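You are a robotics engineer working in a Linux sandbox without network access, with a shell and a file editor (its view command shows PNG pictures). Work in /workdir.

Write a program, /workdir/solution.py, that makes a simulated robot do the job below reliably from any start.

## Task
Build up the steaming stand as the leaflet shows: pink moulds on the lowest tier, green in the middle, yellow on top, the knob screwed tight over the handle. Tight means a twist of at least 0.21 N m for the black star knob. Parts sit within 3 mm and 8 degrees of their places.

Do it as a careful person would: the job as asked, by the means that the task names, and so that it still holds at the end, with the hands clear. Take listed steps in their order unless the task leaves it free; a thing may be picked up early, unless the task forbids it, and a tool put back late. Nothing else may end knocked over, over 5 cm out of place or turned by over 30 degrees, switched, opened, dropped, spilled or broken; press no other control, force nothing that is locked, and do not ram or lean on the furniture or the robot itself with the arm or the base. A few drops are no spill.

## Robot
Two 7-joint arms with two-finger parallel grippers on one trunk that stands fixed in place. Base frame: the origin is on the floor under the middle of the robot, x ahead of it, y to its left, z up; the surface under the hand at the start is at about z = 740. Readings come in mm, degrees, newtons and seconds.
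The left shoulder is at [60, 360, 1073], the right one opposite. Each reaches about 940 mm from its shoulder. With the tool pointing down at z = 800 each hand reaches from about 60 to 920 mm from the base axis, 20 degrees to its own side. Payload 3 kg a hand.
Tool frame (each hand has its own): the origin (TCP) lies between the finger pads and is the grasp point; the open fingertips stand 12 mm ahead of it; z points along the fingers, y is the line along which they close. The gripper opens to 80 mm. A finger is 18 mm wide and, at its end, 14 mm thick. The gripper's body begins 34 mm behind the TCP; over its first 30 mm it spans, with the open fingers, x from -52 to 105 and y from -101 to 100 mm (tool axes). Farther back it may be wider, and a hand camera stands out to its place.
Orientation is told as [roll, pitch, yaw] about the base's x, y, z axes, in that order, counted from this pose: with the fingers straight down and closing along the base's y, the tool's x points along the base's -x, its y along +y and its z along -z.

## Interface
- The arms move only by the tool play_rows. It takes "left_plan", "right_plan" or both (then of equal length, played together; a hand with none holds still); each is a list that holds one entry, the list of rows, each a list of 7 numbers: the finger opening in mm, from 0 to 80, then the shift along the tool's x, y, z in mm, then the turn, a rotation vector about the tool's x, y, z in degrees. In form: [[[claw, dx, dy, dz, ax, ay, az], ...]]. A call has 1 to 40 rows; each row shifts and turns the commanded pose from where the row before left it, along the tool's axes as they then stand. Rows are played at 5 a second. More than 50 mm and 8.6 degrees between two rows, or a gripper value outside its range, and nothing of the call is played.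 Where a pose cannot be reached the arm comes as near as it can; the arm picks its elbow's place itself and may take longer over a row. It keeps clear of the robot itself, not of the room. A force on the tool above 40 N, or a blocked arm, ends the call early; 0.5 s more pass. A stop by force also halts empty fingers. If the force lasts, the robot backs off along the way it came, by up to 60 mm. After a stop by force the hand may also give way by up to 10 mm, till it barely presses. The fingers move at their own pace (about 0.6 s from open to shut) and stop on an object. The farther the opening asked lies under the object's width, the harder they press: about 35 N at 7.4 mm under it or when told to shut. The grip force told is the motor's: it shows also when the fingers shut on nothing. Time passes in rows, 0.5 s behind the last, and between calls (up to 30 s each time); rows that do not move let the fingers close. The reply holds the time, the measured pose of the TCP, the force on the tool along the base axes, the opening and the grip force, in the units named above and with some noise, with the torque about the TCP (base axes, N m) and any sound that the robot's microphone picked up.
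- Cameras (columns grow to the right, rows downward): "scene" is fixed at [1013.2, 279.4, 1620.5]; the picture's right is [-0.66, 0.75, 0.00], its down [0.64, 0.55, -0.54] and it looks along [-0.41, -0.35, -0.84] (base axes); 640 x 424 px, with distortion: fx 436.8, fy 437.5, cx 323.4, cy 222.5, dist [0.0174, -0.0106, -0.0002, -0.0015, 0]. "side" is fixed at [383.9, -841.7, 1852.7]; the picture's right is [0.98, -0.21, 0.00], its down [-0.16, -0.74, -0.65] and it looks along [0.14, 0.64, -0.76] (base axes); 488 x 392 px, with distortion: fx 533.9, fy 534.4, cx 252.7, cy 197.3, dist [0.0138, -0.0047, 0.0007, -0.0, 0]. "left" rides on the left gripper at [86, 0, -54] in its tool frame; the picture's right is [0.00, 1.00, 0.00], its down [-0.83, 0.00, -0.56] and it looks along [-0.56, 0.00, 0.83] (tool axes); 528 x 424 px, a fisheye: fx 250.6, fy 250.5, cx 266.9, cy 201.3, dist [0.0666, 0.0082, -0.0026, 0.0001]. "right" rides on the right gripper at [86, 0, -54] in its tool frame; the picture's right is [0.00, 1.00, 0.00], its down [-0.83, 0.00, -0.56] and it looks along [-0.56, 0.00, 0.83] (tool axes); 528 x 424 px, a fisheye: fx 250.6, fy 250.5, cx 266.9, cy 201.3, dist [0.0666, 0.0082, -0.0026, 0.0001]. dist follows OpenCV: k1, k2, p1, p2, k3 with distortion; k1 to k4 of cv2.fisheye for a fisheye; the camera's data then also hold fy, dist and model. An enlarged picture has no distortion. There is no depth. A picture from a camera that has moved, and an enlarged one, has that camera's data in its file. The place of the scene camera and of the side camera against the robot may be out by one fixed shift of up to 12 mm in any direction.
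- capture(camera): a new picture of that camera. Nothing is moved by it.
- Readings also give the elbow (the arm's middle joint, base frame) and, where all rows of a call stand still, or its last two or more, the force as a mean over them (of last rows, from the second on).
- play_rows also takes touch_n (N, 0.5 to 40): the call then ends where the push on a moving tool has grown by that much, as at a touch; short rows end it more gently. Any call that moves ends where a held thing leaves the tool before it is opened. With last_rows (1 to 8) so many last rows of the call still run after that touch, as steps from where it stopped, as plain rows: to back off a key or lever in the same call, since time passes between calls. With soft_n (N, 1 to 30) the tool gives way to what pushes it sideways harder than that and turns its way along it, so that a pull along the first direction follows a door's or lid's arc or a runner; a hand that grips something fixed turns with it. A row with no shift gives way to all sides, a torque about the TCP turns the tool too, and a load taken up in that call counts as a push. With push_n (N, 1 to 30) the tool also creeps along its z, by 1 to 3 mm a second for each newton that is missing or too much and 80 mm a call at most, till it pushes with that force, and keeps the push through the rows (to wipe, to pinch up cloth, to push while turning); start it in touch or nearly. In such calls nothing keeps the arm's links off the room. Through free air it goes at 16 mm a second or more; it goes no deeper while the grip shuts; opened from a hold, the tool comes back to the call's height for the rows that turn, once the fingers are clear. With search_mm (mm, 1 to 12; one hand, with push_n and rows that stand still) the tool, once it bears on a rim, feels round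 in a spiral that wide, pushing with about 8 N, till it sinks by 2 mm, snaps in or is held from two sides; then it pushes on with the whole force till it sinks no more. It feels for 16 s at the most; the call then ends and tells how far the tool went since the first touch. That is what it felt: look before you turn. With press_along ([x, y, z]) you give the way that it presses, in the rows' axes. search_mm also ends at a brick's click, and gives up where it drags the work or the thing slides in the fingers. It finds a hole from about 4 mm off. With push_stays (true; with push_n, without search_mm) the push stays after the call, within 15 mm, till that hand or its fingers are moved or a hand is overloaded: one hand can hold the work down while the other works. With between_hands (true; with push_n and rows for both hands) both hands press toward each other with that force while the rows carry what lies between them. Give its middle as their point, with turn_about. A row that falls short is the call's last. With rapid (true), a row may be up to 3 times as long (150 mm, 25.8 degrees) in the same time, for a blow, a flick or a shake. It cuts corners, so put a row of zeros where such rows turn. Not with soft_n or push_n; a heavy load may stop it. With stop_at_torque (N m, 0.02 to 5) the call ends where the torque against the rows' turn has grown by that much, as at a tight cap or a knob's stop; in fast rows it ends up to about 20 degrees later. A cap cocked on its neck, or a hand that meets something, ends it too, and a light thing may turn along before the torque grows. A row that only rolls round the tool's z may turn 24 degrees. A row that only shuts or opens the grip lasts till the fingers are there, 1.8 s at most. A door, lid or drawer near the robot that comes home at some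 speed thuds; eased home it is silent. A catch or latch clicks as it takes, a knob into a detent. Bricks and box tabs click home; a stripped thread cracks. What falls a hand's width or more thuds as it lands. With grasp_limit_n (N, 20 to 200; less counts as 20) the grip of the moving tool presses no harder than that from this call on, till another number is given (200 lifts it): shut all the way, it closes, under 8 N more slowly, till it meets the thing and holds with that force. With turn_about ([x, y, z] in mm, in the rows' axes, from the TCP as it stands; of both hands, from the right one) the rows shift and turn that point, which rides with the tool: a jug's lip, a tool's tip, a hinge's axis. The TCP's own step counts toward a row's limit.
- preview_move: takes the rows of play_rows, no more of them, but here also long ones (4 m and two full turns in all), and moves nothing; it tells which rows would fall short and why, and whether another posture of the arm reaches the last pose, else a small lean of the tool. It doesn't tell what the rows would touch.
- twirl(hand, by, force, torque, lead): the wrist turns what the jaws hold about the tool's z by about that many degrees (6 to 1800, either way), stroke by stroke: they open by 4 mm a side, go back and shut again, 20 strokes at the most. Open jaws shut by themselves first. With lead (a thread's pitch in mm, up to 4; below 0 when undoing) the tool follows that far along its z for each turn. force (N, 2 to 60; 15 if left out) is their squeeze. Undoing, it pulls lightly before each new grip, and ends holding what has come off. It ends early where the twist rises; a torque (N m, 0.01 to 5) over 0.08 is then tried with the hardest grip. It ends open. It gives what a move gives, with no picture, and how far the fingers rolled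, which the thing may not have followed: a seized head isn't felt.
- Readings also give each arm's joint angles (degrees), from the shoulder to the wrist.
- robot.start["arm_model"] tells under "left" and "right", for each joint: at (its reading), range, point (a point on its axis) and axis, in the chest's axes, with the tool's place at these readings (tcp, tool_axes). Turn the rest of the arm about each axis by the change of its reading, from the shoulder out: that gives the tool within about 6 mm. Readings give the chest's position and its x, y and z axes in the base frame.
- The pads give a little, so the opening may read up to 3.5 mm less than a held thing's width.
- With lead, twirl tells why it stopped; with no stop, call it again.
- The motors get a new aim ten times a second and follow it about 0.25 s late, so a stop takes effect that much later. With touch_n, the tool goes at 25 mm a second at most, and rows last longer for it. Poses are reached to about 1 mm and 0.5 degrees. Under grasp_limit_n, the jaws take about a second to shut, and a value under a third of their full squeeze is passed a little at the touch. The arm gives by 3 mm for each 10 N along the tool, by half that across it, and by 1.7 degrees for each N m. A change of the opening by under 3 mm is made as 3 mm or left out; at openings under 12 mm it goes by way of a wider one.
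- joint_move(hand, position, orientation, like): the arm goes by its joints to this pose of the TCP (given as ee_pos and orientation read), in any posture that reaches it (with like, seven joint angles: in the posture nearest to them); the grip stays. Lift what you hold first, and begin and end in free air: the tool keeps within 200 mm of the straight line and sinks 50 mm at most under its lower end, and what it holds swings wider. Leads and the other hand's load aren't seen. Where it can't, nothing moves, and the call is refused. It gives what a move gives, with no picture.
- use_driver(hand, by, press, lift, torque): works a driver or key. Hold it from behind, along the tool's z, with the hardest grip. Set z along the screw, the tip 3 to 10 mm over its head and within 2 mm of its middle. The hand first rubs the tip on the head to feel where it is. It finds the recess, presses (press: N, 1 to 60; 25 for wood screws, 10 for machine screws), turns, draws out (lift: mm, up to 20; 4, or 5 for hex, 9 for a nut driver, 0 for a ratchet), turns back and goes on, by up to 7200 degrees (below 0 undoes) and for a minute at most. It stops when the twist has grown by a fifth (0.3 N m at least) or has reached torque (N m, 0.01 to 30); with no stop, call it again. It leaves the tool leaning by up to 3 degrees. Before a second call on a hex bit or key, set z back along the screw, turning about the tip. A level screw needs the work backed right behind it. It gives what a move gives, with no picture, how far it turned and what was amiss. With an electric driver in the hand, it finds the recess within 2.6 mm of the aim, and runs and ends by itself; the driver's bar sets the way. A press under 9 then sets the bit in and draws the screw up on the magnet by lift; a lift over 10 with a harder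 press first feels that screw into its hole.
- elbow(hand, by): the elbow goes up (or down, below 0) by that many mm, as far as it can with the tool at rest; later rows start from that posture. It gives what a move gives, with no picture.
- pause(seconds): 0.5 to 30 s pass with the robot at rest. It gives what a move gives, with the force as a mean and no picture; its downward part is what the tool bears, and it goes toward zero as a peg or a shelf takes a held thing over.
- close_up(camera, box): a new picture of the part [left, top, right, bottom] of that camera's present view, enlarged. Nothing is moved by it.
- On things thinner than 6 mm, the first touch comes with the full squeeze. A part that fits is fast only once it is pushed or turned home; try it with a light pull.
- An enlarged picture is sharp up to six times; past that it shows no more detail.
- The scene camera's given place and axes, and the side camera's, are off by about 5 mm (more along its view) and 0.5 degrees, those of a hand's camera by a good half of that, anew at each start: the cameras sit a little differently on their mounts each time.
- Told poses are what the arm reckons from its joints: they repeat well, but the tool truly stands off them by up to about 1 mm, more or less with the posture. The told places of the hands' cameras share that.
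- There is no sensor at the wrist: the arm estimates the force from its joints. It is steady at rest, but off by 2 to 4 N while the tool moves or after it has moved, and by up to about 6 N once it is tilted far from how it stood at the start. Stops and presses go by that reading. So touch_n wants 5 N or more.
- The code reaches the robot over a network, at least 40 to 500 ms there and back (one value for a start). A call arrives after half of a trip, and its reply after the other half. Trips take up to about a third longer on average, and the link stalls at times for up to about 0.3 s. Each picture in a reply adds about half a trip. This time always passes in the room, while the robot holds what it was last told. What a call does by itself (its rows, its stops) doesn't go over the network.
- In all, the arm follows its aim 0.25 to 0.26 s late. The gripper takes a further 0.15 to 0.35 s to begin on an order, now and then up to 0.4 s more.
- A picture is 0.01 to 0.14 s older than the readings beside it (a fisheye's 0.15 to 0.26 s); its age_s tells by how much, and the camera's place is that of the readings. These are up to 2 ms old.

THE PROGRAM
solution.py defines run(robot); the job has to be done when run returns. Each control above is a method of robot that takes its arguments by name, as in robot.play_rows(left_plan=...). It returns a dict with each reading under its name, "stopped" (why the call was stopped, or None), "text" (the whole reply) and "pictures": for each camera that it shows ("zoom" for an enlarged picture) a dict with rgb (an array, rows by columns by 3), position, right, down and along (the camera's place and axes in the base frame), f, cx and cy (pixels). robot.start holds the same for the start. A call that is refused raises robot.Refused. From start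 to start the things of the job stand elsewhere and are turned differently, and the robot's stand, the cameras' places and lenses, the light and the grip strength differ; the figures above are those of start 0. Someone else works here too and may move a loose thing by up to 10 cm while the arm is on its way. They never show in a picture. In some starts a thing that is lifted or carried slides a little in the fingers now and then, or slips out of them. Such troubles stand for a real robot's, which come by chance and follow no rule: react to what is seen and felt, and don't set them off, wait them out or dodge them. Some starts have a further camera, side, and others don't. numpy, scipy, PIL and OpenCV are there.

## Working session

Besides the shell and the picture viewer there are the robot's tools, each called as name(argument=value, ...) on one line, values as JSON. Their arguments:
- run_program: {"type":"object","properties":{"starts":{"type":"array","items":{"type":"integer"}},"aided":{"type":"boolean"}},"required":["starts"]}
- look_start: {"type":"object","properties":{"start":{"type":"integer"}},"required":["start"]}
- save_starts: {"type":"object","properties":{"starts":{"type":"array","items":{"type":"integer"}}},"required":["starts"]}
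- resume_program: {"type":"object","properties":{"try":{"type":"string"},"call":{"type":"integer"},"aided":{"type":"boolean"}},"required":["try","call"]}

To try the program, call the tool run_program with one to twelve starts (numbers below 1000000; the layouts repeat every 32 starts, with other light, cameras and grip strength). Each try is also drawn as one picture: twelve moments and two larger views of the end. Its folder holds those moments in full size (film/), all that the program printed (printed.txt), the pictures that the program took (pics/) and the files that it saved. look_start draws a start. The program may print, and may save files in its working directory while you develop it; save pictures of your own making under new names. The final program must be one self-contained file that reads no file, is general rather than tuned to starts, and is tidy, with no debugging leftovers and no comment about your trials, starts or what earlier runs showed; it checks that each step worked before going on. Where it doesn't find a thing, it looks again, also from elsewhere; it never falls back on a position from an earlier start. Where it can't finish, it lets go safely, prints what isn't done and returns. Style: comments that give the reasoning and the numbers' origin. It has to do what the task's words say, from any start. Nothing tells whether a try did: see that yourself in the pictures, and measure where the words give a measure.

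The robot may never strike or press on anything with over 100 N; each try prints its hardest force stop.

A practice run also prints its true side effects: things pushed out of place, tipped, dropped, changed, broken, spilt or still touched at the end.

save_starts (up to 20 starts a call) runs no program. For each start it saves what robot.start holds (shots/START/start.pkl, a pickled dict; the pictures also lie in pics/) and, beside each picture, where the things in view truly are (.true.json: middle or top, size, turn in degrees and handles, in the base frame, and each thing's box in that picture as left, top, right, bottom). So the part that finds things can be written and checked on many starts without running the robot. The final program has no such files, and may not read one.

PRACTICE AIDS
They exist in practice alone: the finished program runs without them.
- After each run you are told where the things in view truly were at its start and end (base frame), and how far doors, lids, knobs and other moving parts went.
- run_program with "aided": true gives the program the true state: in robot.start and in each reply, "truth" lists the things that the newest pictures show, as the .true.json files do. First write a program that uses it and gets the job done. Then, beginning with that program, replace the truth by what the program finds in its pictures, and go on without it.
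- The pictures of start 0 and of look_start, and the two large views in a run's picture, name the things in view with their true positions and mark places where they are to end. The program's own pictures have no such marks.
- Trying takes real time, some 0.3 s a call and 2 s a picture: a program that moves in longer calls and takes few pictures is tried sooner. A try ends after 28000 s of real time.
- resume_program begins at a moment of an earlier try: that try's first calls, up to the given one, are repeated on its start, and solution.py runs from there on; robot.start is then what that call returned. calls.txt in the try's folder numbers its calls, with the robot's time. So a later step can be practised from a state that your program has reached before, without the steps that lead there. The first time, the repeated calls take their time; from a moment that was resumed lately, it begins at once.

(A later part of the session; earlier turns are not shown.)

```bash
cd /workdir; cat dev/src/20_motion.py
```

```text
# ---------------------------------------------------------------------------------------------
# The hand and the arm. A pose is [x, y, z, yaw, tilt]: yaw is the bearing of the tool's x (the
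# camera's side), counted on through full turns; tilt leans the fingertips toward that bearing,
# so that the camera rises. The fingers always close along a level line.
# ---------------------------------------------------------------------------------------------
def tool_axes(pose):
    yaw, tilt = np.radians(pose[..., 3]), np.radians(pose[..., 4])
    c, s, ct, st = np.cos(yaw), np.sin(yaw), np.cos(tilt), np.sin(tilt)
    return np.stack([np.stack([c * ct, s * ct, st], -1), np.stack([s, -c, 0 * c], -1),
                     np.stack([c * st, s * st, -ct], -1)], -1)


def raised(pose, height):
    return pose + np.array([0, 0, height, 0, 0])


def still(count):
    return np.zeros((count, 6))


def rolls(angle, step=22.5):
    """The rows that roll the tool about its z, clockwise as seen from behind it."""
    count = int(abs(angle) / step) + 1
    return np.tile([0, 0, 0, 0, 0, angle / count], (count, 1))


def hand_boxes(opening):
    """The hand as boxes in tool axes, each [lowest corner, highest corner]."""
    half = opening / 2
    boxes = [[(-20, -101, -50), (20, 101, -34)],    # face of the palm
             [(-26, -101, -112), (26, 101, -50)],   # rest of the palm
             [(-52, -20, -84), (-26, 20, -46)],     # box on its back
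             [(76, -15, -88), (110, 15, -48)],      # camera
             [(26, -10, -98), (80, 10, -70)],       # its bracket
             [(-28, -92, -160), (28, 92, -112)]]    # the last link's grip
    # A finger is 14 mm thick at the pad and flares to 25 mm at the palm.
    for width, thick, back, front in ((9, 14, -6, 12), (10, 20, -18, -6), (12, 26, -34, -18)):
        boxes.append([(-width, half, back), (width, half + thick, front)])
        boxes.append([(-width, -half - thick, back), (width, -half, front)])
    return np.array(boxes, float)


def hand_skin(opening):
    """Points on the hand's boxes, so close together that the post cannot pass between them."""
    skin = []
    for low, high in hand_boxes(opening):
        spacing = np.where(high - low > 100, 13.0, 17.0)
        ticks = [np.linspace(a, b, int(np.ceil((b - a) / s)) + 1) for a, b, s in zip(low, high, spacing)]
        grid = np.stack(np.meshgrid(*ticks), -1).reshape(-1, 3)
        skin.append(grid[((grid == low) | (grid == high)).any(1)])
    return np.vstack(skin)


class Linkage:
    """The arm's kinematics, for many postures at once."""

    def __init__(self, model, chest):
        self.home = np.array(model["at"])
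        self.range = np.array(model["range"])
        self.pivots = np.array(model["point"]) + chest
        self.spins = np.array(model["axis"]) / np.linalg.norm(model["axis"], axis=1, keepdims=True)
        self.tcp = np.array(model["tcp"]) + chest
        self.inward = -np.sign(self.pivots[0, 1] * self.spins[5, 1])
        self.axes = Rotation.from_matrix(np.array(model["tool_axes"]).T).as_matrix()

    def forward(self, joints):
        rotation, shift = np.tile(np.eye(3), (len(joints), 1, 1)), np.zeros((len(joints), 3))
        pivots, spins = [], []
        for pivot, spin, angle in zip(self.pivots, self.spins, np.radians(joints - self.home).T):
            pivots.append(rotation @ pivot + shift)
            spins.append(rotation @ spin)
            cross = np.cross(np.eye(3), spin)
            rotation = rotation @ (np.eye(3) + np.sin(angle)[:, None, None] * cross
                                   + (1 - np.cos(angle))[:, None, None] * (cross @ cross))
            shift = pivots[-1] - rotation @ pivot
        return rotation @ self.tcp + shift, rotation @ self.axes, np.stack(pivots, 1), np.stack(spins, 1)

    def step(self, joints, poses):
        """One step toward the poses with the least joint motion, which is how the arm itself moves."""
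        tcp, axes, pivots, spins = self.forward(joints)
        jacobian = np.concatenate([np.cross(spins, tcp[:, None] - pivots) / 1000, spins], 2)
        twist = np.cross(axes, tool_axes(poses), axis=1).sum(2) / 2
        error = np.c_[(poses[:, :3] - tcp) / 1000, twist]
        weights = np.linalg.solve(jacobian.transpose(0, 2, 1) @ jacobian + 1e-4 * np.eye(6), error[..., None])
        return joints + np.degrees(jacobian @ weights)[..., 0].clip(-40, 40)

    def follow(self, joints, paths):
        """The postures along each path of poses, and each path's least distance to a joint's limit."""
        joints = np.tile(joints, (len(paths), 1))
        postures, slack = [], np.full(len(paths), np.inf)
        for poses in paths.transpose(1, 0, 2):
            joints = self.step(self.step(joints, poses), poses)
            postures.append(joints)
            room = np.minimum(joints - self.range[:, 0], self.range[:, 1] - joints).min(1)
            # The elbow is straight at 27 degrees, where the arm stalls; at a wrist bend of 0 the
            # forearm would have to spin.
            slack = np.minimum.reduce([slack, room, joints[:, 3] - 35, joints[:, 5] + 3])
        missed = np.linalg.norm(self.forward(joints)[0] - paths[:, -1, :3], axis=1) > 3
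        return np.stack(postures, 1), np.where(missed, -np.inf, slack)

    def balls(self, joints):
        """The wrist and the forearm as balls: middles and radii, with 10 mm to spare."""
        tcp, axes, pivots, spins = self.forward(joints)
        elbow, wrist, across = pivots[:, 3], pivots[:, 5], spins[:, 5]
        balls = [(tcp - back * axes[:, :, 2], radius) for back, radius in ((140, 46), (175, 54), (215, 58))]
        # The forearm meets the wrist in a bow that reaches 125 mm toward the robot's middle.
        bow = ((0, 0, 60), (0, 40, 58), (0, 80, 58), (0.15, 85, 54), (0.3, 85, 54), (0.45, 55, 65),
               (0.6, 15, 75), (0.8, 0, 75), (1, 0, 80))
        balls += [(wrist + share * (elbow - wrist) + side * self.inward * across, radius)
                  for share, side, radius in bow]
        return np.stack([middle for middle, _ in balls], 1), np.array([radius for _, radius in balls], float)


def clearance(points, radii, cylinders):
    """For each set of balls, the least gap to the cylinders, taken as solid down to the table."""
    points, gap = points.astype(np.float32), np.full(len(points), np.inf)
    for x, y, radius, _, top in cylinders.astype(np.float32):
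        out = np.sqrt((points[..., 0] - x) ** 2 + (points[..., 1] - y) ** 2) - radius
        up = points[..., 2] - top
        distance = np.sqrt(out.clip(0) ** 2 + up.clip(0) ** 2) + np.maximum(out, up).clip(None, 0)
        gap = np.minimum(gap, (distance - radii).min(1))
    return gap


class Blocked(Exception):
    """A step did not go as planned; the parts have to be looked at anew."""


class Hand:
    """One arm: where it is, how it moves, and what its camera sees."""
    MARGIN = 3.0   # least gap between the hand and a part
    SLACK = 6.0    # least distance to a joint's limit, twice the error of the predicted posture

    def __init__(self, robot, side):
        self.robot, self.side = robot, side
        self.sign = 1.0 if side == "left" else -1.0
        self.arm = Linkage(robot.start["arm_model"][side], np.array(robot.start["chest position"]))
        self.claw = 80.0
        self.held = None          # the held part, in tool axes
        self.mount = np.zeros(6)  # how the camera truly sits, against its told place
        self.bias = 0.0           # by how much the arm tells its place too high
        self.read(robot.start)
        self.home = self.pose.copy()
        self.lens = robot.start["pictures"][side]
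        self.eye = self.axes.T @ (self.lens["position"] - self.pose[:3])
        self.eye_axes = self.axes.T @ np.stack([self.lens[k] for k in ("right", "down", "along")], 1)
        # Most of the first picture's upper half is bare table.
        self.brown = np.median(chroma(self.lens["rgb"])[30:260, 90:-90], axis=(0, 1))
        self.rest = np.array([380.0, 500.0 * self.sign, 1050.0, 180.0, 0.0])

    def read(self, reply):
        self.joints = np.array(reply[f"{self.side}_joint angles"])
        self.width = reply[f"{self.side}_gripper_width"]
        self.force = np.array(reply[f"{self.side}_force"])
        self.twist = reply[f"{self.side}_moment"][2]
        turned = Rotation.from_euler("xyz", reply[f"{self.side}_orientation"], degrees=True)
        self.axes = turned.as_matrix() @ np.diag([-1.0, 1.0, -1.0])
        # The last joint tells in which full turn the yaw lies.
        about = 180 + self.arm.spins[6, 2] * (self.joints[6] - self.arm.home[6])
        yaw = np.degrees(np.arctan2(self.axes[0, 1], -self.axes[1, 1]))
        tilt = np.degrees(np.arctan2(self.axes[2, 0], -self.axes[2, 2]))
        self.pose = np.r_[reply[f"{self.side}_ee_pos"], about + wrap(yaw - about), tilt]
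        self.pose[2] -= self.bias

    def play(self, rows, **options):
        """Plays the rows; returns why they were stopped, or None."""
        for first in range(0, len(rows), 40):
            plan = [[self.claw, *map(float, row)] for row in rows[first:first + 40]]
            reply = self.robot.play_rows(**{f"{self.side}_plan": [plan]}, **options)
            self.read(reply)
            # No part is thinner than 17 mm.
            if self.held and ("left the tool" in (reply["stopped"] or "") or self.width < 10):
                name, self.held = self.held.name, None
                raise Blocked(f"the {name} slipped out of the fingers")
            if reply["stopped"]:
                return reply["stopped"]
        return None

    def move(self, *goals, step=45.0, **options):
        """Goes straight from pose to pose. A still row at each keeps the corners sharp; more let the arm settle."""
        poses = [self.pose]
        for goal in goals:
            change = goal - poses[-1]
            count = max(np.linalg.norm(change[:3]) / step, np.hypot(*change[3:]) / 8, 0.1)
            poses += [*np.linspace(poses[-1], goal, int(np.ceil(count)) + 1)[1:], goal]
        poses = np.array(poses)
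        axes = tool_axes(poses)
        axes[0] = self.axes
        back = axes[:-1].transpose(0, 2, 1)
        shifts = (back @ np.diff(poses[:, :3], axis=0)[..., None])[..., 0]
        turns = Rotation.from_matrix(back @ axes[1:]).as_rotvec(degrees=True)
        return self.play(np.vstack([np.c_[shifts, turns], still(3)]), **options)

    def rub(self, radius):
        """Slides the held part once round a small circle on what it rests on; 1.2 mm of give press with 4 N."""
        middle = raised(self.pose, -1.2)
        ring = middle + np.pad(circle(radius, 0, 12), ((0, 0), (0, 2)))
        self.move(*ring, ring[0], middle)

    def ease(self):
        """Ends a push, which would otherwise plunge the hand as soon as the fingers open."""
        self.play(still(6), push_n=1, press_along=self.down)

    @property
    def down(self):
        return [float(-x) for x in self.axes[2]]

    def mean_twist(self, **options):
        """The torque against 16 degrees of clockwise roll. One reading is off by 0.1 N m, anew after each move."""
        readings = []
        for _ in range(8):
            self.play(rolls(2), **options)
            readings.append(self.twist)
        return np.mean(readings)

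    def roll_room(self):
        """How far the last joint can turn the upright tool: clockwise and counter-clockwise, from above."""
        room = np.abs(self.arm.range[6] - self.joints[6])
        return room if self.arm.spins[6, 2] > 0 else room[::-1]

    def grip(self, opening):
        self.claw = float(opening)
        self.play(still(1))
        self.play(still(1))

    def carried(self, pose=None):
        """The held part in the base frame, now or with the hand at that pose."""
        at, axes = (self.pose[:3], self.axes) if pose is None else (pose[:3], tool_axes(pose))
        return self.held.moved(at + axes @ self.held.at, axes @ self.held.axes)

    def hold(self, thing):
        self.held = thing.moved(self.axes.T @ (thing.at - self.pose[:3]), self.axes.T @ thing.axes)

    def poses_for(self, held, place, period):
        """The poses that bring a part, held so, upright to that place, in any of its turns by period."""
        tilt = np.degrees(np.arctan2(held.axes[0, 2], -held.axes[2, 2]))
        twist = held.moved(axes=tool_axes(np.array([0, 0, 0, 0, tilt])) @ held.axes).yaw
        yaws = place.yaw - twist + period * np.arange(-720 // period, 900 // period)
        yaws = yaws[np.abs(yaws - (180 - 75 * self.sign)) <= 200]  # the last joint's range, and the arm's swing
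        poses = np.c_[np.zeros((len(yaws), 3)), yaws, np.full(len(yaws), tilt)]
        poses[:, :3] = place.at - tool_axes(poses) @ held.at
        return poses

    def nearest(self, poses):
        return poses[np.abs(poses[:, 3] - self.pose[3]).argmin()]

    def gaps(self, poses, postures, skin, obstacles):
        """The least gap of hand and arm to the obstacles, for each pose."""
        points = poses[:, None, :3] + skin @ tool_axes(poses).transpose(0, 2, 1)
        balls, radii = self.arm.balls(postures)
        low, high = points.min((0, 1)), points.max((0, 1))
        beside = np.maximum(low[:2] - obstacles[:, :2], obstacles[:, :2] - high[:2]).clip(0)
        near = (np.hypot(*beside.T) < obstacles[:, 2] + 20) & (obstacles[:, 4] > low[2] - 20)
        return np.minimum.reduce([clearance(points, 0.0, obstacles[near]), clearance(balls, radii, obstacles),
                                  (balls[..., 2] - radii).min(1) - TABLE,
                                  points[:, skin[:, 2] < -20, 2].min(1) - TABLE])

    def yaws(self, step=15.0):
        """The yaws that the last joint's range allows, give or take the arm's own bearing."""
        return 180 - self.sign * np.arange(-120, 271, step)

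    def rate(self, poses, opening, obstacles):
        """A mark for each pose, higher with more room around the hand and in the joints; -inf if unfit."""
        paths = np.linspace(self.home, poses, 13, axis=1)[:, 1:]
        postures, slack = self.arm.follow(self.arm.home, paths)
        marks, fit = np.full(len(poses), -np.inf), slack > self.SLACK + 2
        if fit.any():
            # The fingertips are meant to come close to what the part stands on.
            tips = (poses[:, 2] - 12 * np.cos(np.radians(poses[:, 4])) - 9 * np.sin(np.radians(poses[:, 4]))).min()
            gap = self.gaps(poses[fit], postures[fit, -1], hand_skin(opening), obstacles[obstacles[:, 4] > tips + 2])
            marks[fit] = np.where(gap > self.MARGIN, gap.clip(None, 12) + 0.4 * slack[fit].clip(None, 25), -np.inf)
        return marks

    def route(self, goal, then, obstacles):
        """A free way to the goal, as up, across and down, from which the arm can go on to `then`; or None."""
        skin = hand_skin(max(self.width, self.claw))
        if self.held:
            outline = [circle(r, z, 12, (x, y)) for x, y, r, z, _ in SOLIDS[self.held.kind]]
            skin = np.vstack([skin, self.held.points(np.vstack(outline))])
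        lowest = min(self.pose[2], goal[2])
        heights = np.unique(np.r_[lowest, max(self.pose[2], goal[2]), np.arange(810, 1081, 30)].clip(lowest))
        # A long turn may need the arm to draw in on the way, and an empty hand to stand up.
        height, inward = (a.ravel() for a in np.meshgrid(heights, (0.0, 0.15, 0.3, 0.45)))
        ways = np.tile([self.pose, (self.pose + goal) / 2, goal], (len(height), 1, 1))
        ways[:, 1, :2] += inward[:, None] * (self.arm.pivots[0, :2] - ways[:, 1, :2])
        ways[:, 1, 4] *= 1 if self.held else 1 - 2 * inward
        ways[..., 2] = np.maximum(ways[..., 2], height[:, None])
        change = np.abs(np.diff(ways, axis=1))
        count = int(max(np.linalg.norm(change[..., :2], axis=2).max() / 20, change[..., 3:].max() / 8)) + 2
        across = np.concatenate([np.linspace(ways[:, k], ways[:, k + 1], count, axis=1) for k in (0, 1)], 1)
        paths = np.concatenate([np.linspace(self.pose, ways[:, 0], 6, axis=1), across,
                                np.linspace(ways[:, 2], goal, 6, axis=1),
                                np.tile(np.linspace(goal, then, 4), (len(ways), 1, 1))], 1)
        postures, slack = self.arm.follow(self.joints, paths)
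        least = min(self.SLACK, self.arm.follow(self.joints, self.pose[None, None])[1][0] - 2)
        # Low and straight is best, as long as the joints have room.
        for k in np.argsort(0.02 * height + 12 * inward - slack.clip(None, 22)):
            if slack[k] > least:
                gaps = self.gaps(across[k], postures[k, 6:-10], skin, obstacles)
                # On the way 15 mm are kept; near its ends no more than the ends themselves leave.
                edge = np.minimum(np.arange(len(gaps)), np.arange(len(gaps))[::-1])
                if (gaps > np.where(edge < 2, self.MARGIN, 15.0)).all():
                    straight = abs(ways[k, 1] - ways[k, [0, 2]].mean(0)).max() < 1
                    return [*ways[k, ::2 if straight else 1], goal]
        return None

    def travel(self, way):
        stopped = self.move(*[pose for pose, last in zip(way, [self.pose] + way) if np.abs(pose - last).max() > 0.05])
        if stopped:
            raise Blocked(f"the {self.side} arm was stopped on its way: {stopped}")

    def go(self, poses, marks, obstacles, then=None):
        """Travels to the best of the marked poses that has a free way; False if none has."""
        for k in np.argsort(-marks)[:20]:
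            way = np.isfinite(marks[k]) and self.route(poses[k], (poses if then is None else then)[k], obstacles)
            if way:
                self.travel(way)
                return True
        return False

    def face(self, point, distance, obstacles, yaw, tilt):
        """Brings the camera to look at the point, from about that distance and with about that yaw and tilt."""
        poses = np.array([[0, 0, 0, y, t] for t in (0, 15, 25, 35, 45) for y in self.yaws(20)], float)
        # 25 degrees off the tool's z is the middle of the view that the fingers leave free.
        sight = np.array([-np.sin(np.radians(25)), 0, np.cos(np.radians(25))])
        poses[:, :3] = point - tool_axes(poses) @ (self.eye + distance * sight)
        marks = self.rate(poses, 80, obstacles) - 0.15 * abs(poses[:, 3] - yaw) - 0.4 * abs(poses[:, 4] - tilt)
        return self.go(poses, marks, obstacles)

    def look(self, points=None):
        """A picture of the hand's camera; with points, an enlarged one of the part that holds them."""
        if points is None:
            return View(self.robot.capture(camera=self.side)["pictures"][self.side], self)
        lens = View(self.lens, self)
        lens.told = self.pose[:3] + self.axes @ self.eye, self.axes @ self.eye_axes
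        pixels = lens.project(points)
        middle, half = (pixels.min(0) + pixels.max(0)) / 2, max(np.ptp(pixels, axis=0).max() / 2 + 6, 44)
        size = np.array(lens.rgb.shape[1::-1])
        low = (middle - half).clip(0, size - 40)
        box = [*map(int, low), *map(int, (middle + half).clip(low + 40, size))]
        return View(self.robot.close_up(camera=self.side, box=box)["pictures"]["zoom"], self)
```

```bash
cd /workdir; cat dev/src/30_vision.py
```

```text
# ---------------------------------------------------------------------------------------------
# Seeing. Colour tells roughly where a part may be; its outline, laid over the picture's edges,
# tells whether it is there and exactly how it stands.
# ---------------------------------------------------------------------------------------------
# A part's outline is rows of: point, direction of the edge, outward normal of the wall at that
# edge, and when the edge shows clearly: always, with the wall turned away, with it facing us, or
# with the line of sight grazing it.
ALWAYS, AWAY, FACING, GRAZING = range(4)


def loop(points, shows, hollow=False):
    """The outline rows of a closed level curve that runs counter-clockwise."""
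    along = np.roll(points, -1, 0) - np.roll(points, 1, 0)
    along /= np.linalg.norm(along, axis=1, keepdims=True)
    return np.c_[points, along, np.cross(along, [0, 0, -1 if hollow else 1]), np.full(len(points), shows)]


def line(start, end, count, outward=(0, 0, 0), shows=ALWAYS):
    along = np.subtract(end, start) / np.linalg.norm(np.subtract(end, start))
    return np.c_[np.linspace(start, end, count), np.tile([*along, *outward, shows], (count, 1))]


def around(rows, count):
    """The rows, repeated evenly round the part's axis."""
    spins = [turn(z=360 * k / count).T for k in range(count)]
    return np.vstack([np.c_[rows[:, :3] @ s, rows[:, 3:6] @ s, rows[:, 6:9] @ s, rows[:, 9]] for s in spins])


def wall(radius, bottom, top, count):
    """The sides of an upright cylinder."""
    return around(line((radius, 0, bottom + 1), (radius, 0, top - 1), count, (1, 0, 0), GRAZING), 60)


def square(width, z, count):
    return around(line((width / 2, -0.38 * width, z), (width / 2, 0.38 * width, z), count), 4)


def star(radius, z):
    """The knob's lobed outline, with a lobe along x; the valleys lie 7 % deeper."""
    points = circle(radius, z, 64)
    points[:, :2] *= 0.965 + 0.035 * np.cos(np.arange(64) * 2 * np.pi * KNOB_LOBES / 64)[:, None]
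    return points


def outlines():
    # A ring is so thin that its upper and lower edges blur together where its wall is in sight.
    ring = np.vstack([loop(circle(RING_OUT, RING_H, 48, RINGS[0]), AWAY),
                      loop(circle(RING_IN, RING_H, 48, RINGS[0]), AWAY, hollow=True)])
    # The bar's edges are rounded, so that its outline runs 2 mm inside its faces.
    bar = [line((16, y, z), (51, y, z), 12, (0, np.sign(y), 0), shows) for y in (-HANDLE_W / 2, HANDLE_W / 2)
           for z, shows in ((HANDLE_H - 2, AWAY), (2, FACING))]
    bar += [line((HANDLE_L / 2, -6, z), (HANDLE_L / 2, 6, z), 8, (1, 0, 0), shows)
            for z, shows in ((HANDLE_H - 2, AWAY), (2, FACING))]
    # Where the rounding begins, a second edge shows, which must not be taken for the bar's end.
    bar.append(line((HANDLE_L / 2 - 2.4, -6, HANDLE_H - 0.4), (HANDLE_L / 2 - 2.4, 6, HANDLE_H - 0.4), 8))
    return {
        "mould": np.vstack([loop(circle(MOULD_R, MOULD_H, 72), AWAY), wall(MOULD_R, MOULD_FOOT + 1, MOULD_H, 7),
                            loop(circle(MOULD_R, MOULD_FOOT + 1, 72), FACING)]),  # above a 1 mm chamfer
        "tier": np.vstack([around(ring[np.hypot(*ring[:, :2].T) > 27], 4), square(HOLE, HUB_H, 6),
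                           loop(circle(HUB_R, HUB_H - 1, 24), AWAY)]),
        "post": np.vstack([loop(circle(STUD_R - 0.9, STUD_TOP, 32), ALWAYS), square(POST, POST_TOP, 8),
                           loop(circle(STUD_R, STUD_TOP - 1, 32), AWAY)]),
        "handle": np.vstack([around(np.vstack(bar), 2), square(HOLE - 0.3, HANDLE_H, 6),
                             loop(circle(HANDLE_R, HANDLE_H, 24), ALWAYS)]),
        "knob": np.vstack([loop(star(KNOB_R - 2, KNOB_H), ALWAYS), loop(star(KNOB_R, KNOB_H - 2.2), ALWAYS),
                           loop(star(KNOB_R, KNOB_COLLAR), FACING), loop(circle(STUD_R, KNOB_H, 24), ALWAYS)]),
    }


OUTLINES = outlines()


def chroma(rgb):
    """Red against green, and yellow against blue: logarithms of ratios, which shadows leave alone."""
    tone = np.log(cv2.GaussianBlur(rgb.astype(np.float32), (0, 0), 0.8) + 6)
    return np.dstack([tone[..., 0] - tone[..., 1], tone[..., :2].mean(2) - tone[..., 2]])


def sample(image, pixels):
    pixels = pixels.astype(np.float32)
    return cv2.remap(image, pixels[..., 0], pixels[..., 1], cv2.INTER_LINEAR, borderMode=cv2.BORDER_REPLICATE)


def level_grid(low, high, z, step):
    x, y = np.meshgrid(*[np.arange(a, b + 1e-6, step) for a, b in zip(low, high)], indexing="ij")
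    return np.dstack([x, y, np.full_like(x, z)])


class View:
    """A picture of a hand's camera, with the hand as it stood."""
    # Each material's bearing in the plane of chroma(), seen from the table's brown: middle and
    # half width. The steel parts and the black knob are both grey.
    HUES = {"pink": (-35, 32), "green": (172, 24), "yellow": (96, 24), "grey": (235, 24), "wood": (22, 38)}

    def __init__(self, picture, hand):
        self.picture, self.hand, self.rgb = picture, hand, picture["rgb"]
        self.told = (picture["position"] - np.array([0, 0, hand.bias]),
                     np.stack([picture[k] for k in ("right", "down", "along")], 1))
        self.tool = hand.pose[:3].copy(), hand.axes.copy(), hand.width
        tone = np.log(cv2.GaussianBlur(self.rgb.astype(np.float32), (0, 0), 1.0) + 12)
        # Parts differ from their background more surely in colour than in brightness.
        self.tone = 2 * tone - tone.mean(2, keepdims=True)
        self.slopes = np.gradient(self.tone, axis=(1, 0))
        tint = chroma(self.rgb) - hand.brown
        self.strength = ((np.hypot(tint[..., 0], tint[..., 1]) - 0.07) / 0.07).clip(0, 1)
        self.hue = np.degrees(np.arctan2(tint[..., 1], tint[..., 0]))
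        # The noodles' coils look like a mould's rim, so edges inside a mould's colour do not count.
        brush = cv2.getStructuringElement(cv2.MORPH_ELLIPSE, (5, 5))
        self.noodles = np.max([cv2.erode(cv2.dilate(self.cover(c), brush), brush, iterations=4) for c in COLOURS], 0)

    def camera(self, mount=None):
        mount = self.hand.mount if mount is None else mount
        return self.told[0] + self.told[1] @ mount[:3], self.told[1] @ turn(*mount[3:])

    @property
    def eye(self):
        return self.camera()[0]

    def project(self, points, mount=None):
        eye, axes = self.camera(mount)
        local = (points - eye) @ axes
        picture, off = self.picture, np.hypot(local[..., 0], local[..., 1]) + 1e-9
        if picture.get("model") == "fisheye":
            angle = np.arctan2(off, local[..., 2])
            scale = angle * np.polyval([*picture["dist"][::-1], 1], angle ** 2) / off
        else:
            scale = 1 / local[..., 2].clip(1e-3)
        focal = picture["f"], picture.get("fy", picture["f"])
        return local[..., :2] * scale[..., None] * focal + (picture["cx"], picture["cy"])

    def shows(self, points, things=()):
        """Which points lie in the picture, hidden neither by the hand nor by the things."""
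        eye, axes = self.camera()
        pixels, rays = self.project(points), eye - points
        length = np.linalg.norm(rays, axis=-1)
        seen = (pixels > 4).all(-1) & (pixels < np.array(self.rgb.shape[1::-1]) - 5).all(-1)
        seen &= -rays @ axes[:, 2] > 0.52 * length  # the fisheye's circle ends 60 degrees out
        at, tool, width = self.tool
        start, inverse = (points - at) @ tool, 1 / (rays @ tool + 1e-9)
        for low, high in hand_boxes(width)[[0, *range(-6, 0)]]:
            enter, leave = (low - start) * inverse, (high - start) * inverse
            seen &= np.minimum(enter, leave).max(-1).clip(0.02) > np.maximum(enter, leave).min(-1)
        for thing in things:
            start, way = (points - thing.at) @ thing.axes, rays @ thing.axes + 1e-9
            # Rings and the stand's foot are so flat that they hide next to nothing.
            for x, y, radius, bottom, top in (row for row in SOLIDS[thing.kind] if row[4] - row[3] > FOOT_H + 1):
                first, last = np.sort([(z - start[..., 2]) / way[..., 2] for z in (bottom, top)], 0).clip(0, 1)
                off, level = start[..., :2] - (x, y), way[..., :2]
                nearest = (-(off * level).sum(-1) / (level ** 2).sum(-1)).clip(first, last)
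                through = np.linalg.norm(off + nearest[..., None] * level, axis=-1) < radius - 0.3
                seen &= ~(through & ((last - first) * length > 2))
        return seen

    def cover(self, material):
        """How surely each pixel shows that material, 0 to 1; with None, anything but the table."""
        if material is None:
            return self.strength
        middle, half = self.HUES[material]
        return (self.strength * ((half - np.abs(wrap(self.hue - middle))) / 8 + 0.5).clip(0, 1)).astype(np.float32)

    def outline(self, things, others=None):
        """The things' edges that show from here: points and directions. With others, hidden ones are left out."""
        rows = [np.c_[t.points(o[:, :3]), o[:, 3:6] @ t.axes.T, o[:, 6:9] @ t.axes.T, o[:, 9]]
                for t in things for o in [OUTLINES[t.kind]]]
        rows = np.vstack(rows)
        rays = self.eye - rows[:, :3]
        facing = (rays * rows[:, 6:9]).sum(1) / np.linalg.norm(rays, axis=1)
        grazing = abs(facing) < 0.053 * np.linalg.norm(np.cross(rays, rows[:, 3:6]), axis=1) / np.linalg.norm(rays, axis=1)
        rows = rows[np.choose(rows[:, 9].astype(int), [True, facing < 0.04, facing > 0.1, grazing])]
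        if others is not None:
            # The cylinders that stand for a handle or a knob are too coarse to tell what they hide of it.
            rows = rows[self.shows(rows[:, :3], [*others, *(t for t in things if t.kind not in ("handle", "knob"))])]
        return rows[:, :3], rows[:, 3:6]

    def edges(self, points, along, reach):
        """Searches across the outline for edges that run like it, up to reach pixels away.

        Returns the points' pixels and normals, and for steps along each normal the offset and
        the weight of an edge (0 where there is none).
        """
        pixels = self.project(points)
        run = self.project(points + 0.05 * along) - pixels
        normals = run[:, ::-1] * (1, -1) / np.linalg.norm(run, axis=1, keepdims=True)
        steps = np.arange(-2 * int(reach) - 3, 2 * int(reach) + 4) / 2
        track = pixels[:, None] + normals[:, None] * steps[:, None]
        dx, dy = (sample(slope, track) for slope in self.slopes)
        nx, ny = normals[:, 0, None, None], normals[:, 1, None, None]
        across, askew = np.linalg.norm(dx * nx + dy * ny, axis=2), np.linalg.norm(dx * ny - dy * nx, axis=2)
        across = cv2.GaussianBlur(across, (5, 1), 1.0)
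        before, here, after = across[:, :-2], across[:, 1:-1], across[:, 2:]
        # 0.012 per pixel is about what the pictures' grain reaches.
        peak = (here > before) & (here >= after) & (here > 0.012) & (here > 1.7 * askew[:, 1:-1])
        peak &= sample(self.noodles, track[:, 1:-1]) < 0.5
        offsets = steps[1:-1] + 0.25 * (after - before) / np.where(peak, 2 * here - before - after, np.inf)
        return pixels, normals, offsets, peak * here / (here + 0.03)


def shifted(things, pivot, shift, spin):
    return [t.moved(pivot + shift + spin @ (t.at - pivot), spin @ t.axes) for t in things]


def sweep(view, things, reach, turns):
    """Slides and turns the things, as one, over the table; returns them where their outline fits best."""
    step, middle = 1.25, things[0].at
    points, _ = view.outline(things)
    z = np.median(points[:, 2])

    def flat(points):
        return (view.eye + (points - view.eye) * ((z - view.eye[2]) / (points[:, 2:] - view.eye[2])))[:, :2]

    size = int(np.linalg.norm(flat(points) - middle[:2], axis=1).max() / step) + 8
    slide = int(reach / step)
    half = (size + slide) * step
    tone = sample(view.tone, view.project(level_grid(middle[:2] - half, middle[:2] + half, z, step)))
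    dx, dy = np.gradient(tone, axis=(0, 1))
    # Doubled angles make an edge count the same whichever side is the brighter.
    field = np.dstack([(dx * dx - dy * dy).sum(2), (2 * dx * dy).sum(2)])
    field = cv2.GaussianBlur(field / ((dx * dx + dy * dy).sum(2, keepdims=True) + 0.04 ** 2), (0, 0), 0.8)
    best = (-np.inf, things)
    for angle in turns:
        turned = shifted(things, middle, 0, turn(z=angle))
        points, along = view.outline(turned)
        run = flat(points + along) - flat(points)
        double = 2 * np.arctan2(run[:, 1], run[:, 0])
        cells = np.round((flat(points) - middle[:2]) / step).astype(int).clip(-size, size) + size
        pattern = np.zeros((2 * size + 1, 2 * size + 1, 2), np.float32)
        np.add.at(pattern, tuple(cells.T), -np.c_[np.cos(double), np.sin(double)] / len(points))
        scores = cv2.matchTemplate(field, pattern, cv2.TM_CCORR)
        if scores.max() > best[0]:
            cell = np.array(np.unravel_index(scores.argmax(), scores.shape))
            best = (scores.max(), shifted(turned, middle, np.r_[(cell - slide) * step, 0], np.eye(3)))
    return best[1]


@dataclass
class Fit:
    """Where the things are, which share of their outline has an edge under it, and how much of it is in sight."""
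    things: list
    match: float = 0.0
    sight: float = 0.0
    pairs: tuple = ()  # the matched points in the first thing's axes, their pixels and their normals

    @property
    def thing(self):
        return self.things[0]


def fit(view, things, spread, others=(), bearing=0.0, play=0.45):
    """Moves the things, as one, onto the picture's edges.

    spread tells how far off they may be: along x, y, z and about x, y, z, with x at that bearing.
    An edge matches within a pixel or within play, by default what the parts' sizes are good to.
    """
    spread, basis, moved = np.array(spread, float) + 1e-3, turn(z=bearing), np.zeros(6)
    trials = np.random.default_rng(0).uniform(-1, 1, (2500, 6))
    trials[0] = 0
    # First a search among many trial poses, which neighbouring edges cannot lead astray; then
    # least squares on the nearest edges.
    for share, scale in ((1, 0), (0.5, 0), (0.25, 0), (0, 3), (0, 2), (0, 1.4), (0, 1), (0, 1)):
        points, along = view.outline(things, others)
        if len(points) < 12:
            return Fit(things)
        pivot = things[0].points(OUTLINES[things[0].kind][:, :3].mean(0))
        ways = [np.tile(axis, (len(points), 1)) for axis in basis.T]
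        ways += [np.radians(np.cross(axis, points - pivot)) for axis in basis.T]
        flow = np.stack([view.project(points + 0.1 * way) - view.project(points) for way in ways], -1) * 10 * spread
        reach = min(share * np.abs(flow).sum(2).max() / 1.5, 120) + 2 * scale + 2
        pixels, normals, offsets, weights = view.edges(points, along, reach)
        local = (points - things[0].at) @ things[0].axes
        gain = (flow * normals[..., None]).sum(1)
        if share:
            moves = share * gain @ trials.T
            blur = max(0.22 * moves.std(), 0.8) * 2
            ramp = np.arange(-int(2 * blur), int(2 * blur) + 1)
            padded = np.pad(weights, ((0, 0), (ramp[-1], ramp[-1])))
            near = np.max([padded[:, k:k + weights.shape[1]] * np.exp(-0.5 * (r / blur) ** 2)
                           for k, r in enumerate(ramp)], 0)
            cells = np.round(2 * moves + weights.shape[1] // 2).astype(int).clip(0, weights.shape[1] - 1)
            scores = np.take_along_axis(near, cells, 1).mean(0) - 0.01 * ((moved + share * trials) ** 2).sum(1)
            change = share * trials[scores.argmax()]
        else:
            nearest = (weights / (1 + (offsets / scale) ** 2)).argmax(1)[:, None]
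            offset, weight = (np.take_along_axis(a, nearest, 1)[:, 0] for a in (offsets, weights))
            trust = weight / (1 + (offset / scale) ** 2)
            change = np.linalg.solve(gain.T @ (trust[:, None] * gain) + 4 * np.eye(6),
                                     gain.T @ (trust * offset) - 4 * moved)
        moved += change
        change *= spread
        things = shifted(things, pivot, basis @ change[:3], turn(*basis @ change[3:]))
    pixel = np.linalg.norm(pivot - view.eye) / view.picture["f"]
    hit = (weight > 0) & (np.abs(offset) < max(1.0, play / pixel))
    return Fit(things, hit.mean(), len(points) / len(view.outline(things)[0]),
               (local[hit], (pixels + offset[:, None] * normals)[hit], normals[hit]))


def solve_mount(sightings, height):
    """How a camera truly sits on its hand, from views of one tier at a known height.

    Returns the mount, how much too high the arm tells its own place, and the largest
    disagreement that is left between the views.
    """
    first = sightings[0][1].thing

    def misses(x):
        mount, slips = x[:6], x[10:].reshape(-1, 3)
        # The mount is off by some 4 mm and 0.3 degrees, each told pose by a quarter of a millimetre.
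        rows = [mount / (4, 4, 6, 0.3, 0.3, 0.3), [(x[8] - height) / 1.5], slips.ravel() / 0.25]
        for (view, found), slip in zip(sightings, slips):
            local, pixels, normals = found.pairs
            yaw = x[9] + 90 * np.round((found.thing.yaw - x[9]) / 90)
            points = x[6:9] + slip + local @ turn(z=yaw).T
            rows.append(((view.project(points, mount) - pixels) * normals).sum(1) / 2)
        return np.concatenate(rows)

    x = least_squares(misses, np.r_[np.zeros(6), first.at, first.yaw, np.zeros(3 * len(sightings))]).x
    return x[:6], x[8] - height, np.abs(x[10:]).max()


# How each part is searched for: its material, the height and radius of its patch of colour, how
# much of that patch it fills at least, how far it may lie from the patch's middle, and its turns.
LOOKS = {
    "mould": (None, 20, 24, 0.55, 12, [0]),
    "tier": ("grey", 3, 76, 0.16, 36, range(0, 90, 4)),
    "handle": ("wood", 12, 48, 0.08, 30, range(0, 180, 5)),
    "knob": ("grey", 18, 13, 0.45, 10, range(0, 45, 9)),
}
# The least share of a part's outline that must match. The true part gives 0.7 or more.
SURE = {"mould": 0.45, "tier": 0.58, "handle": 0.55, "knob": 0.55, "post": 0.5, "stand": 0.62}


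def patches(view, material, z, radius, fill, known, count):
    """The middles of the best patches of that material on bare table, outside the known things."""
    step = 3.0
    grid = level_grid(view.eye[:2] - 390, view.eye[:2] + 390, z, step)
    rays = view.eye - grid
    # Seen more than 55 degrees from above, parts hide each other and their outlines flatten.
    free = view.shows(grid, known) & (np.hypot(rays[..., 0], rays[..., 1]) < 1.43 * rays[..., 2])
    cover = sample(view.cover(material), view.project(grid)) * free

    def total(image, reach):
        ticks = np.arange(-int(reach / step), int(reach / step) + 1) * step
        disc = (np.hypot(*np.meshgrid(ticks, ticks)) <= reach).astype(np.float32)
        return cv2.filter2D(image.astype(np.float32), -1, disc, borderType=cv2.BORDER_CONSTANT), disc.sum()

    inside, area = total(cover, radius)
    (near, near_area), (far, far_area) = total(cover, radius + 14), total(cover, radius + 26)
    score, middles = inside / area - 0.7 * (far - near) / (far_area - near_area), []
    score[(grid[..., :2] < WORKSPACE[0]).any(2) | (grid[..., :2] > WORKSPACE[1]).any(2)] = -1
    while len(middles) < count and score.max() > fill:
        middles.append(grid[np.unravel_index(score.argmax(), score.shape)])
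        score[np.linalg.norm(grid - middles[-1], axis=2) < 1.3 * radius + 10] = -1
    return middles


def tinted(view, thing, others=()):
    """The share of the thing's top that shows its own colour."""
    rim, _ = view.outline([thing], others)
    if thing.kind == "tier":
        top = thing.points(np.vstack([circle((RING_IN + RING_OUT) / 2, RING_H, 12, ring) for ring in RINGS]))
    else:
        middle = thing.points([0, 0, OUTLINES[thing.kind][0, 2]])
        top = middle + 0.7 * (rim - middle)
    top = top[view.shows(top, others)]
    cover = view.cover(thing.colour or LOOKS[thing.kind][0])
    return sample(cover, view.project(top)[None]).mean() if len(top) else 0.0


def find_near(view, guess, reach, others=()):
    """The part as it lies within reach of the guess, or None."""
    turns = LOOKS[guess.kind][-1]
    found = fit(view, sweep(view, [guess], reach, turns), (3, 3, 0, 0, 0, 5 * (len(turns) > 1)), others)
    sure = found.sight > 0.45 and found.match > SURE[guess.kind] and tinted(view, found.thing, others) > 0.4
    return found.thing if sure else None


def fit_askew(view, mould, reach, others):
    """The best fit of a mould that may lean by up to 25 degrees, as when it is caught on something."""
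    middle = mould.points([0, 0, MOULD_H])
    starts = [shifted([mould], middle, 0, turn(*lean)) for lean in circle(17, 0, 6)] + [sweep(view, [mould], reach, [0])]
    return max((fit(view, start, (5, 5, 5, 10, 10, 0), others, play=0.6) for start in starts), key=lambda f: f.match)


def find_askew(view, guess, reach, others):
    """A mould that may be caught on its ring, as an upright one at the guess's height; or None."""
    found = fit_askew(view, guess, reach, others)
    if found.sight < 0.45 or found.match < SURE["mould"] or tinted(view, found.thing, others) < 0.4:
        return None
    # One picture tells the line of sight to its top far better than the distance.
    ray = found.thing.points([0, 0, MOULD_H]) - view.eye
    top = view.eye + ray * (guess.at[2] + MOULD_H - view.eye[2]) / ray[2]
    return guess.moved(top - (0, 0, MOULD_H))


def seated(view, mould, others, level_tier):
    """Whether the mould lies in its ring, as far as this picture shows it."""
    found = fit(view, [mould], (3, 3, 0, 0, 0, 0), others, play=0.6)
    if found.sight < 0.45:
        return True
    # An empty ring has much the same outline; only the colour tells them apart.
    tint, off = tinted(view, found.thing, others), np.linalg.norm(found.thing.at - mould.at)
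    log("seated", mould.colour, found.match, found.sight, tint, off)
    if found.match < SURE["mould"] or tint < 0.4 or off > 2.6:
        return False
    return not level_tier or found.match > 0.7 or fit_askew(view, mould, 8, others).match < found.match + 0.2


def spot(view, kind, colour, count, known):
    """Up to count parts of that kind and colour that lie upright on the table and are not yet known."""
    material, height, radius, fill, reach, _ = LOOKS[kind]
    found = []
    for middle in patches(view, colour or material, TABLE + height, radius, fill, known, count + 5):
        guess, closer = Thing(kind, np.r_[middle[:2], TABLE], colour=colour), view
        if len(found) == count or overlaps(guess, known + found):
            continue
        if kind in ("handle", "knob"):  # other things look much like these unless they are enlarged
            closer = view.hand.look(circle(radius + reach, middle[2], 12, middle))
        thing = find_near(closer, guess, reach, known)
        if thing and not overlaps(thing, known + found):
            found.append(thing)
    return found


def overlaps(thing, others):
    """Whether the thing's middle lies within one of the others."""
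    return any((np.hypot(*(c[:, :2] - thing.at[:2]).T) < c[:, 2]).any() for c in map(Thing.cylinders, others))
```

```bash
cd /workdir; cat dev/tails/debug.py; cat dev/tails/t5.py
```

```text
import time as _time, pickle as _pickle, os as _os
from PIL import Image as _Image
np.set_printoptions(suppress=True,precision=2,linewidth=170)
_LOG=open('log.txt','w');_N=[0];_C=[0];_T=[0.0];_QUIET=[0]
def log(*a):
    _print(*[round(float(x),2) if isinstance(x,(float,np.floating)) else x for x in a],file=_LOG,flush=True)
_print=print
def print(*a):
    _print(f'[{_T[0]:.0f}s c{_C[0]}]',*a);log('PRINT',*a)
    if _R and 'truth' in _R[0].start:
        r=_R[0]._r.capture(camera='scene');_C[0]+=1;_Image.fromarray(r['pictures']['scene']['rgb']).save(f'setback{_C[0]}.png')
        log('TRUTH','; '.join(f"{x['name'].replace(' nest mould','')} {[int(v) for v in x['centre']]} t{x.get('tilt')}" for x in r['truth']))
_R=[]
def _tt(t): return (t.kind,t.at,t.axes,t.colour)
def _dump(name,view,things,spread,others,bearing):
    h=view.hand
    _pickle.dump((view.picture,view.tool,h.side,h.mount,h.bias,h.brown,[_tt(t) for t in things],spread,[_tt(t) for t in others],bearing),open(name,'wb'))
_fit=fit
def fit(view,things,spread,others=(),bearing=0.0,**k):
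    f=_fit(view,things,spread,others,bearing,**k)
    raw=view.picture.get('model')=='fisheye'
    if raw and _QUIET[0]: return f
    _N[0]+=1;n=_N[0]
    log(f'fit {n}',view.hand.side,things[0].name,len(things),'m',float(f.match),'s',float(f.sight),'at',f.thing.at,'yaw',float(f.thing.yaw),'lean',float(f.thing.lean),'d',f.thing.at-things[0].at)
    im=(255*(view.rgb/255.)**0.75).astype(np.uint8).copy()
    for u,w in view.project(view.outline(f.things,others)[0]):
        if abs(u)<3000 and abs(w)<3000: cv2.circle(im,(int(u*8),int(w*8)),8,(255,0,0),-1,cv2.LINE_AA,3)
    cv2.putText(im,f'{n} {things[0].name} {f.match:.2f} {f.sight:.2f}',(4,34),0,0.6,(0,255,255),1,cv2.LINE_AA)
    _Image.fromarray(im).save(f'fit{n:03d}.jpg',quality=85)
    _dump(f'fit{n:03d}.pkl',view,things,spread,others,bearing)
    return f
_review=Job.review
def _r(self,view):
    _N[0]+=1;n=_N[0];_dump(f'view{n:03d}.pkl',view,self.loose,None,self.stand,0)
    _QUIET[0]=1;t=_time.process_time();_review(self,view);_QUIET[0]=0
    log(f'view {n}',view.hand.side,view.eye,'missing',self.missing(),'cpu',_time.process_time()-t)
Job.review=_r
_play=Hand.play
def _p(self,rows,**o):
    r='?'
    try: r=_play(self,rows,**o);return r
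    finally: log(f'  play c{_C[0]}',self.side,len(rows),{k:v for k,v in o.items() if k!='press_along'} or '','->',self.pose,'w',float(self.width),'F',self.force,'J',np.round(self.joints).astype(int),(r or '')[:230].replace('the force on the tool changed by as much as was asked; the commanded pose now lies on','TOUCH@').split('@')[0])
Hand.play=_p
_move=Hand.move
def _m(self,*goals,**o):
    P=[self.pose]
    for g in goals:
        c=g-P[-1];P+=list(np.linspace(P[-1],g,int(max(np.linalg.norm(c[:3])/20,np.hypot(*c[3:])/8))+2)[1:])
    pred=self.arm.follow(self.joints,np.array(P)[None])[0][0,-1]
    r=_move(self,*goals,**o)
    if not r and goals and (np.abs(pred-self.joints).max()>8 or np.abs(goals[-1]-self.pose).max()>2): log('   PRED',np.round(pred-self.joints),'miss',self.pose-goals[-1])
    return r
Hand.move=_m
_W={}
_SEEN={}
def _moves(T):
    for x in T:
        c=np.array(x['centre'],float);old=_SEEN.setdefault(x['name'],[])
        if c[2]>770 and 'base' not in x['name']: continue
        d=min([np.linalg.norm(c-o) for o in old],default=0)
        if d>5 or not old:
            if old and ('mould' not in x['name'] or len(old)>=4) and ('tier' not in x['name'] or len(old)>=2): log(f'   NEWPLACE c{_C[0]} t={_T[0]:.0f}',x['name'],c,'tilt',x.get('tilt'),'nearest old',float(d))
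            old.append(c)
def _watch(T):
    _moves(T)
    b=[x for x in T if 'base' in x['name']]
    if not b: return
    c=np.array(b[0]['centre']);out=[];bad=''
    for x in T:
        d=np.array(x['centre'])-c
        if np.hypot(*d[:2])>85 or x is b[0] or x['centre'][2]<770: continue
        n=x['name'].split()[0 if 'mould' in x['name'] else -1]
        if 'mould' in x['name']:
            dz=x['centre'][2]-dict(pink=775,green=821,yellow=867)[n]
            if dz>15: continue
            a=np.degrees(np.arctan2(d[1],d[0]))-b[0]['yaw'];q=int(a%360//90);key=(n,q)
            dy=wrap(x['yaw']-b[0]['yaw']-_W.get(key,x['yaw']-b[0]['yaw']));_W[key]=x['yaw']-b[0]['yaw']
            if abs(dz)>2.5 or x['tilt']>6: bad=' BAD'
            if abs(dy)>2.5 or abs(dz)>2.5 or x['tilt']>6: out.append(f"{n[0]}{q}:dz{dz:.0f} t{x['tilt']} dyaw{dy:.0f}")
        elif np.hypot(*d[:2])<5: out.append(f"{n}:z{x['centre'][2]:.0f} t{x['tilt']} y{wrap(x['yaw']-b[0]['yaw'],90):.0f}")
    log(f'   WATCH c{_C[0]}{bad} base',c[:2],b[0]['yaw'],' | '.join(out))
class _Robot:
    def __init__(s,r): s._r=r;s.start=r.start;s.Refused=r.Refused;s.last=None;s.n=0;s.t0=_time.time()
    def __getattr__(s,k):
        f=getattr(s._r,k)
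        def g(**a):
            s.n+=1
            if s.n>1000 or _time.time()-s.t0>1500: raise SystemExit('guard: too long')
            _C[0]+=1;r=f(**a);_T[0]=r.get('clock',_T[0]);s.last=r
            if k not in('play_rows','capture','close_up') or 'search_mm' in a or 'stop_at_torque' in a: log('   CALL',k,{x:y for x,y in a.items() if 'plan' not in x},'|',r['stopped'],'|',' '.join(l for l in r['text'].split('\n') if not l.startswith(('left_','right_','chest','clock')))[:500])
            if k in('capture','close_up') and 'truth' in r: _watch(r['truth'])
            snd=[l for l in r['text'].split('\n') if 'sound' in l.lower() or 'heard' in l.lower()]
            if snd: log('   SOUND',snd)
            return r
        return g
def _state(J):
    return dict(stand=[_tt(t) for t in J.stand],loose=[_tt(t) for t in J.loose],span=J.span,setbacks=J.setbacks,
                hands=[{k:(_tt(v) if isinstance(v,Thing) else v.__dict__ if k=='arm' else v) for k,v in h.__dict__.items() if k!='robot'} for h in J.hands])
def _restore(robot,path):
    S=_pickle.load(open(path,'rb'));J=Job.__new__(Job);J.robot=robot;J.span=S['span'];J.setbacks=S.get('setbacks',0);J.tried=[]
    J.stand=[Thing(*t) for t in S['stand']];J.loose=[Thing(*t) for t in S['loose']];J.hands=[]
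    for d in S['hands']:
        h=Hand.__new__(Hand);h.__dict__.update(d);h.robot=robot
        h.arm=Linkage.__new__(Linkage);h.arm.__dict__.update(d['arm']);h.held=d['held'] and Thing(*d['held']);J.hands.append(h)
    _C[0]=int(path.split('state')[-1].split('.')[0])
    return J
def _mark(name):
    f=getattr(Job,name)
    def g(self,*a,**k):
        _pickle.dump(_state(self),open(f'state{_C[0]}.pkl','wb'))
        log(f'== {name} c{_C[0]} t={_T[0]:.0f}',*[(x.name,x.at) if isinstance(x,Thing) else x.side if isinstance(x,Hand) else x for x in a[:2]])
        return f(self,*a,**k)
    setattr(Job,name,g)
for _n in ('advance','free_hands','pick','screw_on','slide_on','relay','inspect'): _mark(_n)
_run=run
def run(robot):
    _R.append(_Robot(robot));_moves(robot.start.get('truth',[]));_run(_R[0])

def _snap(robot):
    T=robot._r.capture(camera='scene')['truth'];_C[0]+=1
    b=[x for x in T if 'base' in x['name']][0];c=np.array(b['centre']);S={}
    for x in T:
        d=np.array(x['centre'])-c
        if np.hypot(*d[:2])>85 or x is b or x['centre'][2]<800: continue
        if 'mould' in x['name']: k=x['name'][0]+str(int((np.degrees(np.arctan2(d[1],d[0]))-b['yaw'])%360//90))
        else: k='T%d'%round((x['centre'][2]-790)/46)
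        S[k]=(x['centre'][2],x['tilt'],x['yaw'])
    return S
def _diff(A,B):
    return ' '.join(f"{k}:z{B[k][0]:.0f},t{B[k][1]},d{wrap(B[k][2]-A[k][2]) if k in A else 999:.0f}" for k in sorted(B))
def _place(J,hand,tier,ring,drop,tol=0.7):
    seat=Thing('mould',tier.points(ring))
    for _ in range(6):
        view=hand.look(np.vstack([circle(80,tier.at[2],12,tier.at),hand.carried().points(circle(36,MOULD_H,12))]))
        J.see_held(hand,view)
        top=J.top();f=J.fit_stand(view,top,J.others(*top)+[hand.carried()]);J.follow(top[0],f.thing)
        seat.at=f.thing.points(ring)
        off=hand.carried().at-seat.at
        if off[2]<11 and np.hypot(*off[:2])<tol: break
        pose=hand.nearest(hand.poses_for(hand.held,seat,10))
        hand.move(raised(pose,9))
    hand.move(raised(hand.pose,drop-off[2]))
    return hand.carried().at-seat.at
def run(robot):
    robot=_Robot(robot);J=_restore(robot,'/workdir/runs/032_start5/state150.pkl')
    hand,seat=J.fetch('mould','green');tier=J.top()[0];ring=(seat.at-tier.at)@tier.axes
    J.approach(hand,hand.held,seat,10,45)
    for drop in DROPS:
        A=_snap(robot)
        off=_place(J,hand,tier,ring,drop)
        B=_snap(robot);held=hand.held;hand.held=None
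        hand.grip(64);p=hand.pose.copy()
        C=_snap(robot)
        hand.move(raised(p,55))
        C2=_snap(robot)
        while True:
            hand.move(raised(p,-off[2]));hand.grip(0);hand.held=held
            try: hand.move(raised(hand.pose,16));break
            except Blocked: hand.grip(64);_print('slip',file=open('exp.txt','a'))
        E=_snap(robot)
        _print(f'drop {drop} off {off}\n   lower {_diff(A,B)}\n   OPEN  {_diff(B,C)}\n   rise  {_diff(C,C2)}\n   lift  {_diff(C2,E)}',file=open('exp.txt','a'))
DROPS=[2,4,4,4,5.5,5.5,5.5,7.5,7.5,7.5,7.5]
```

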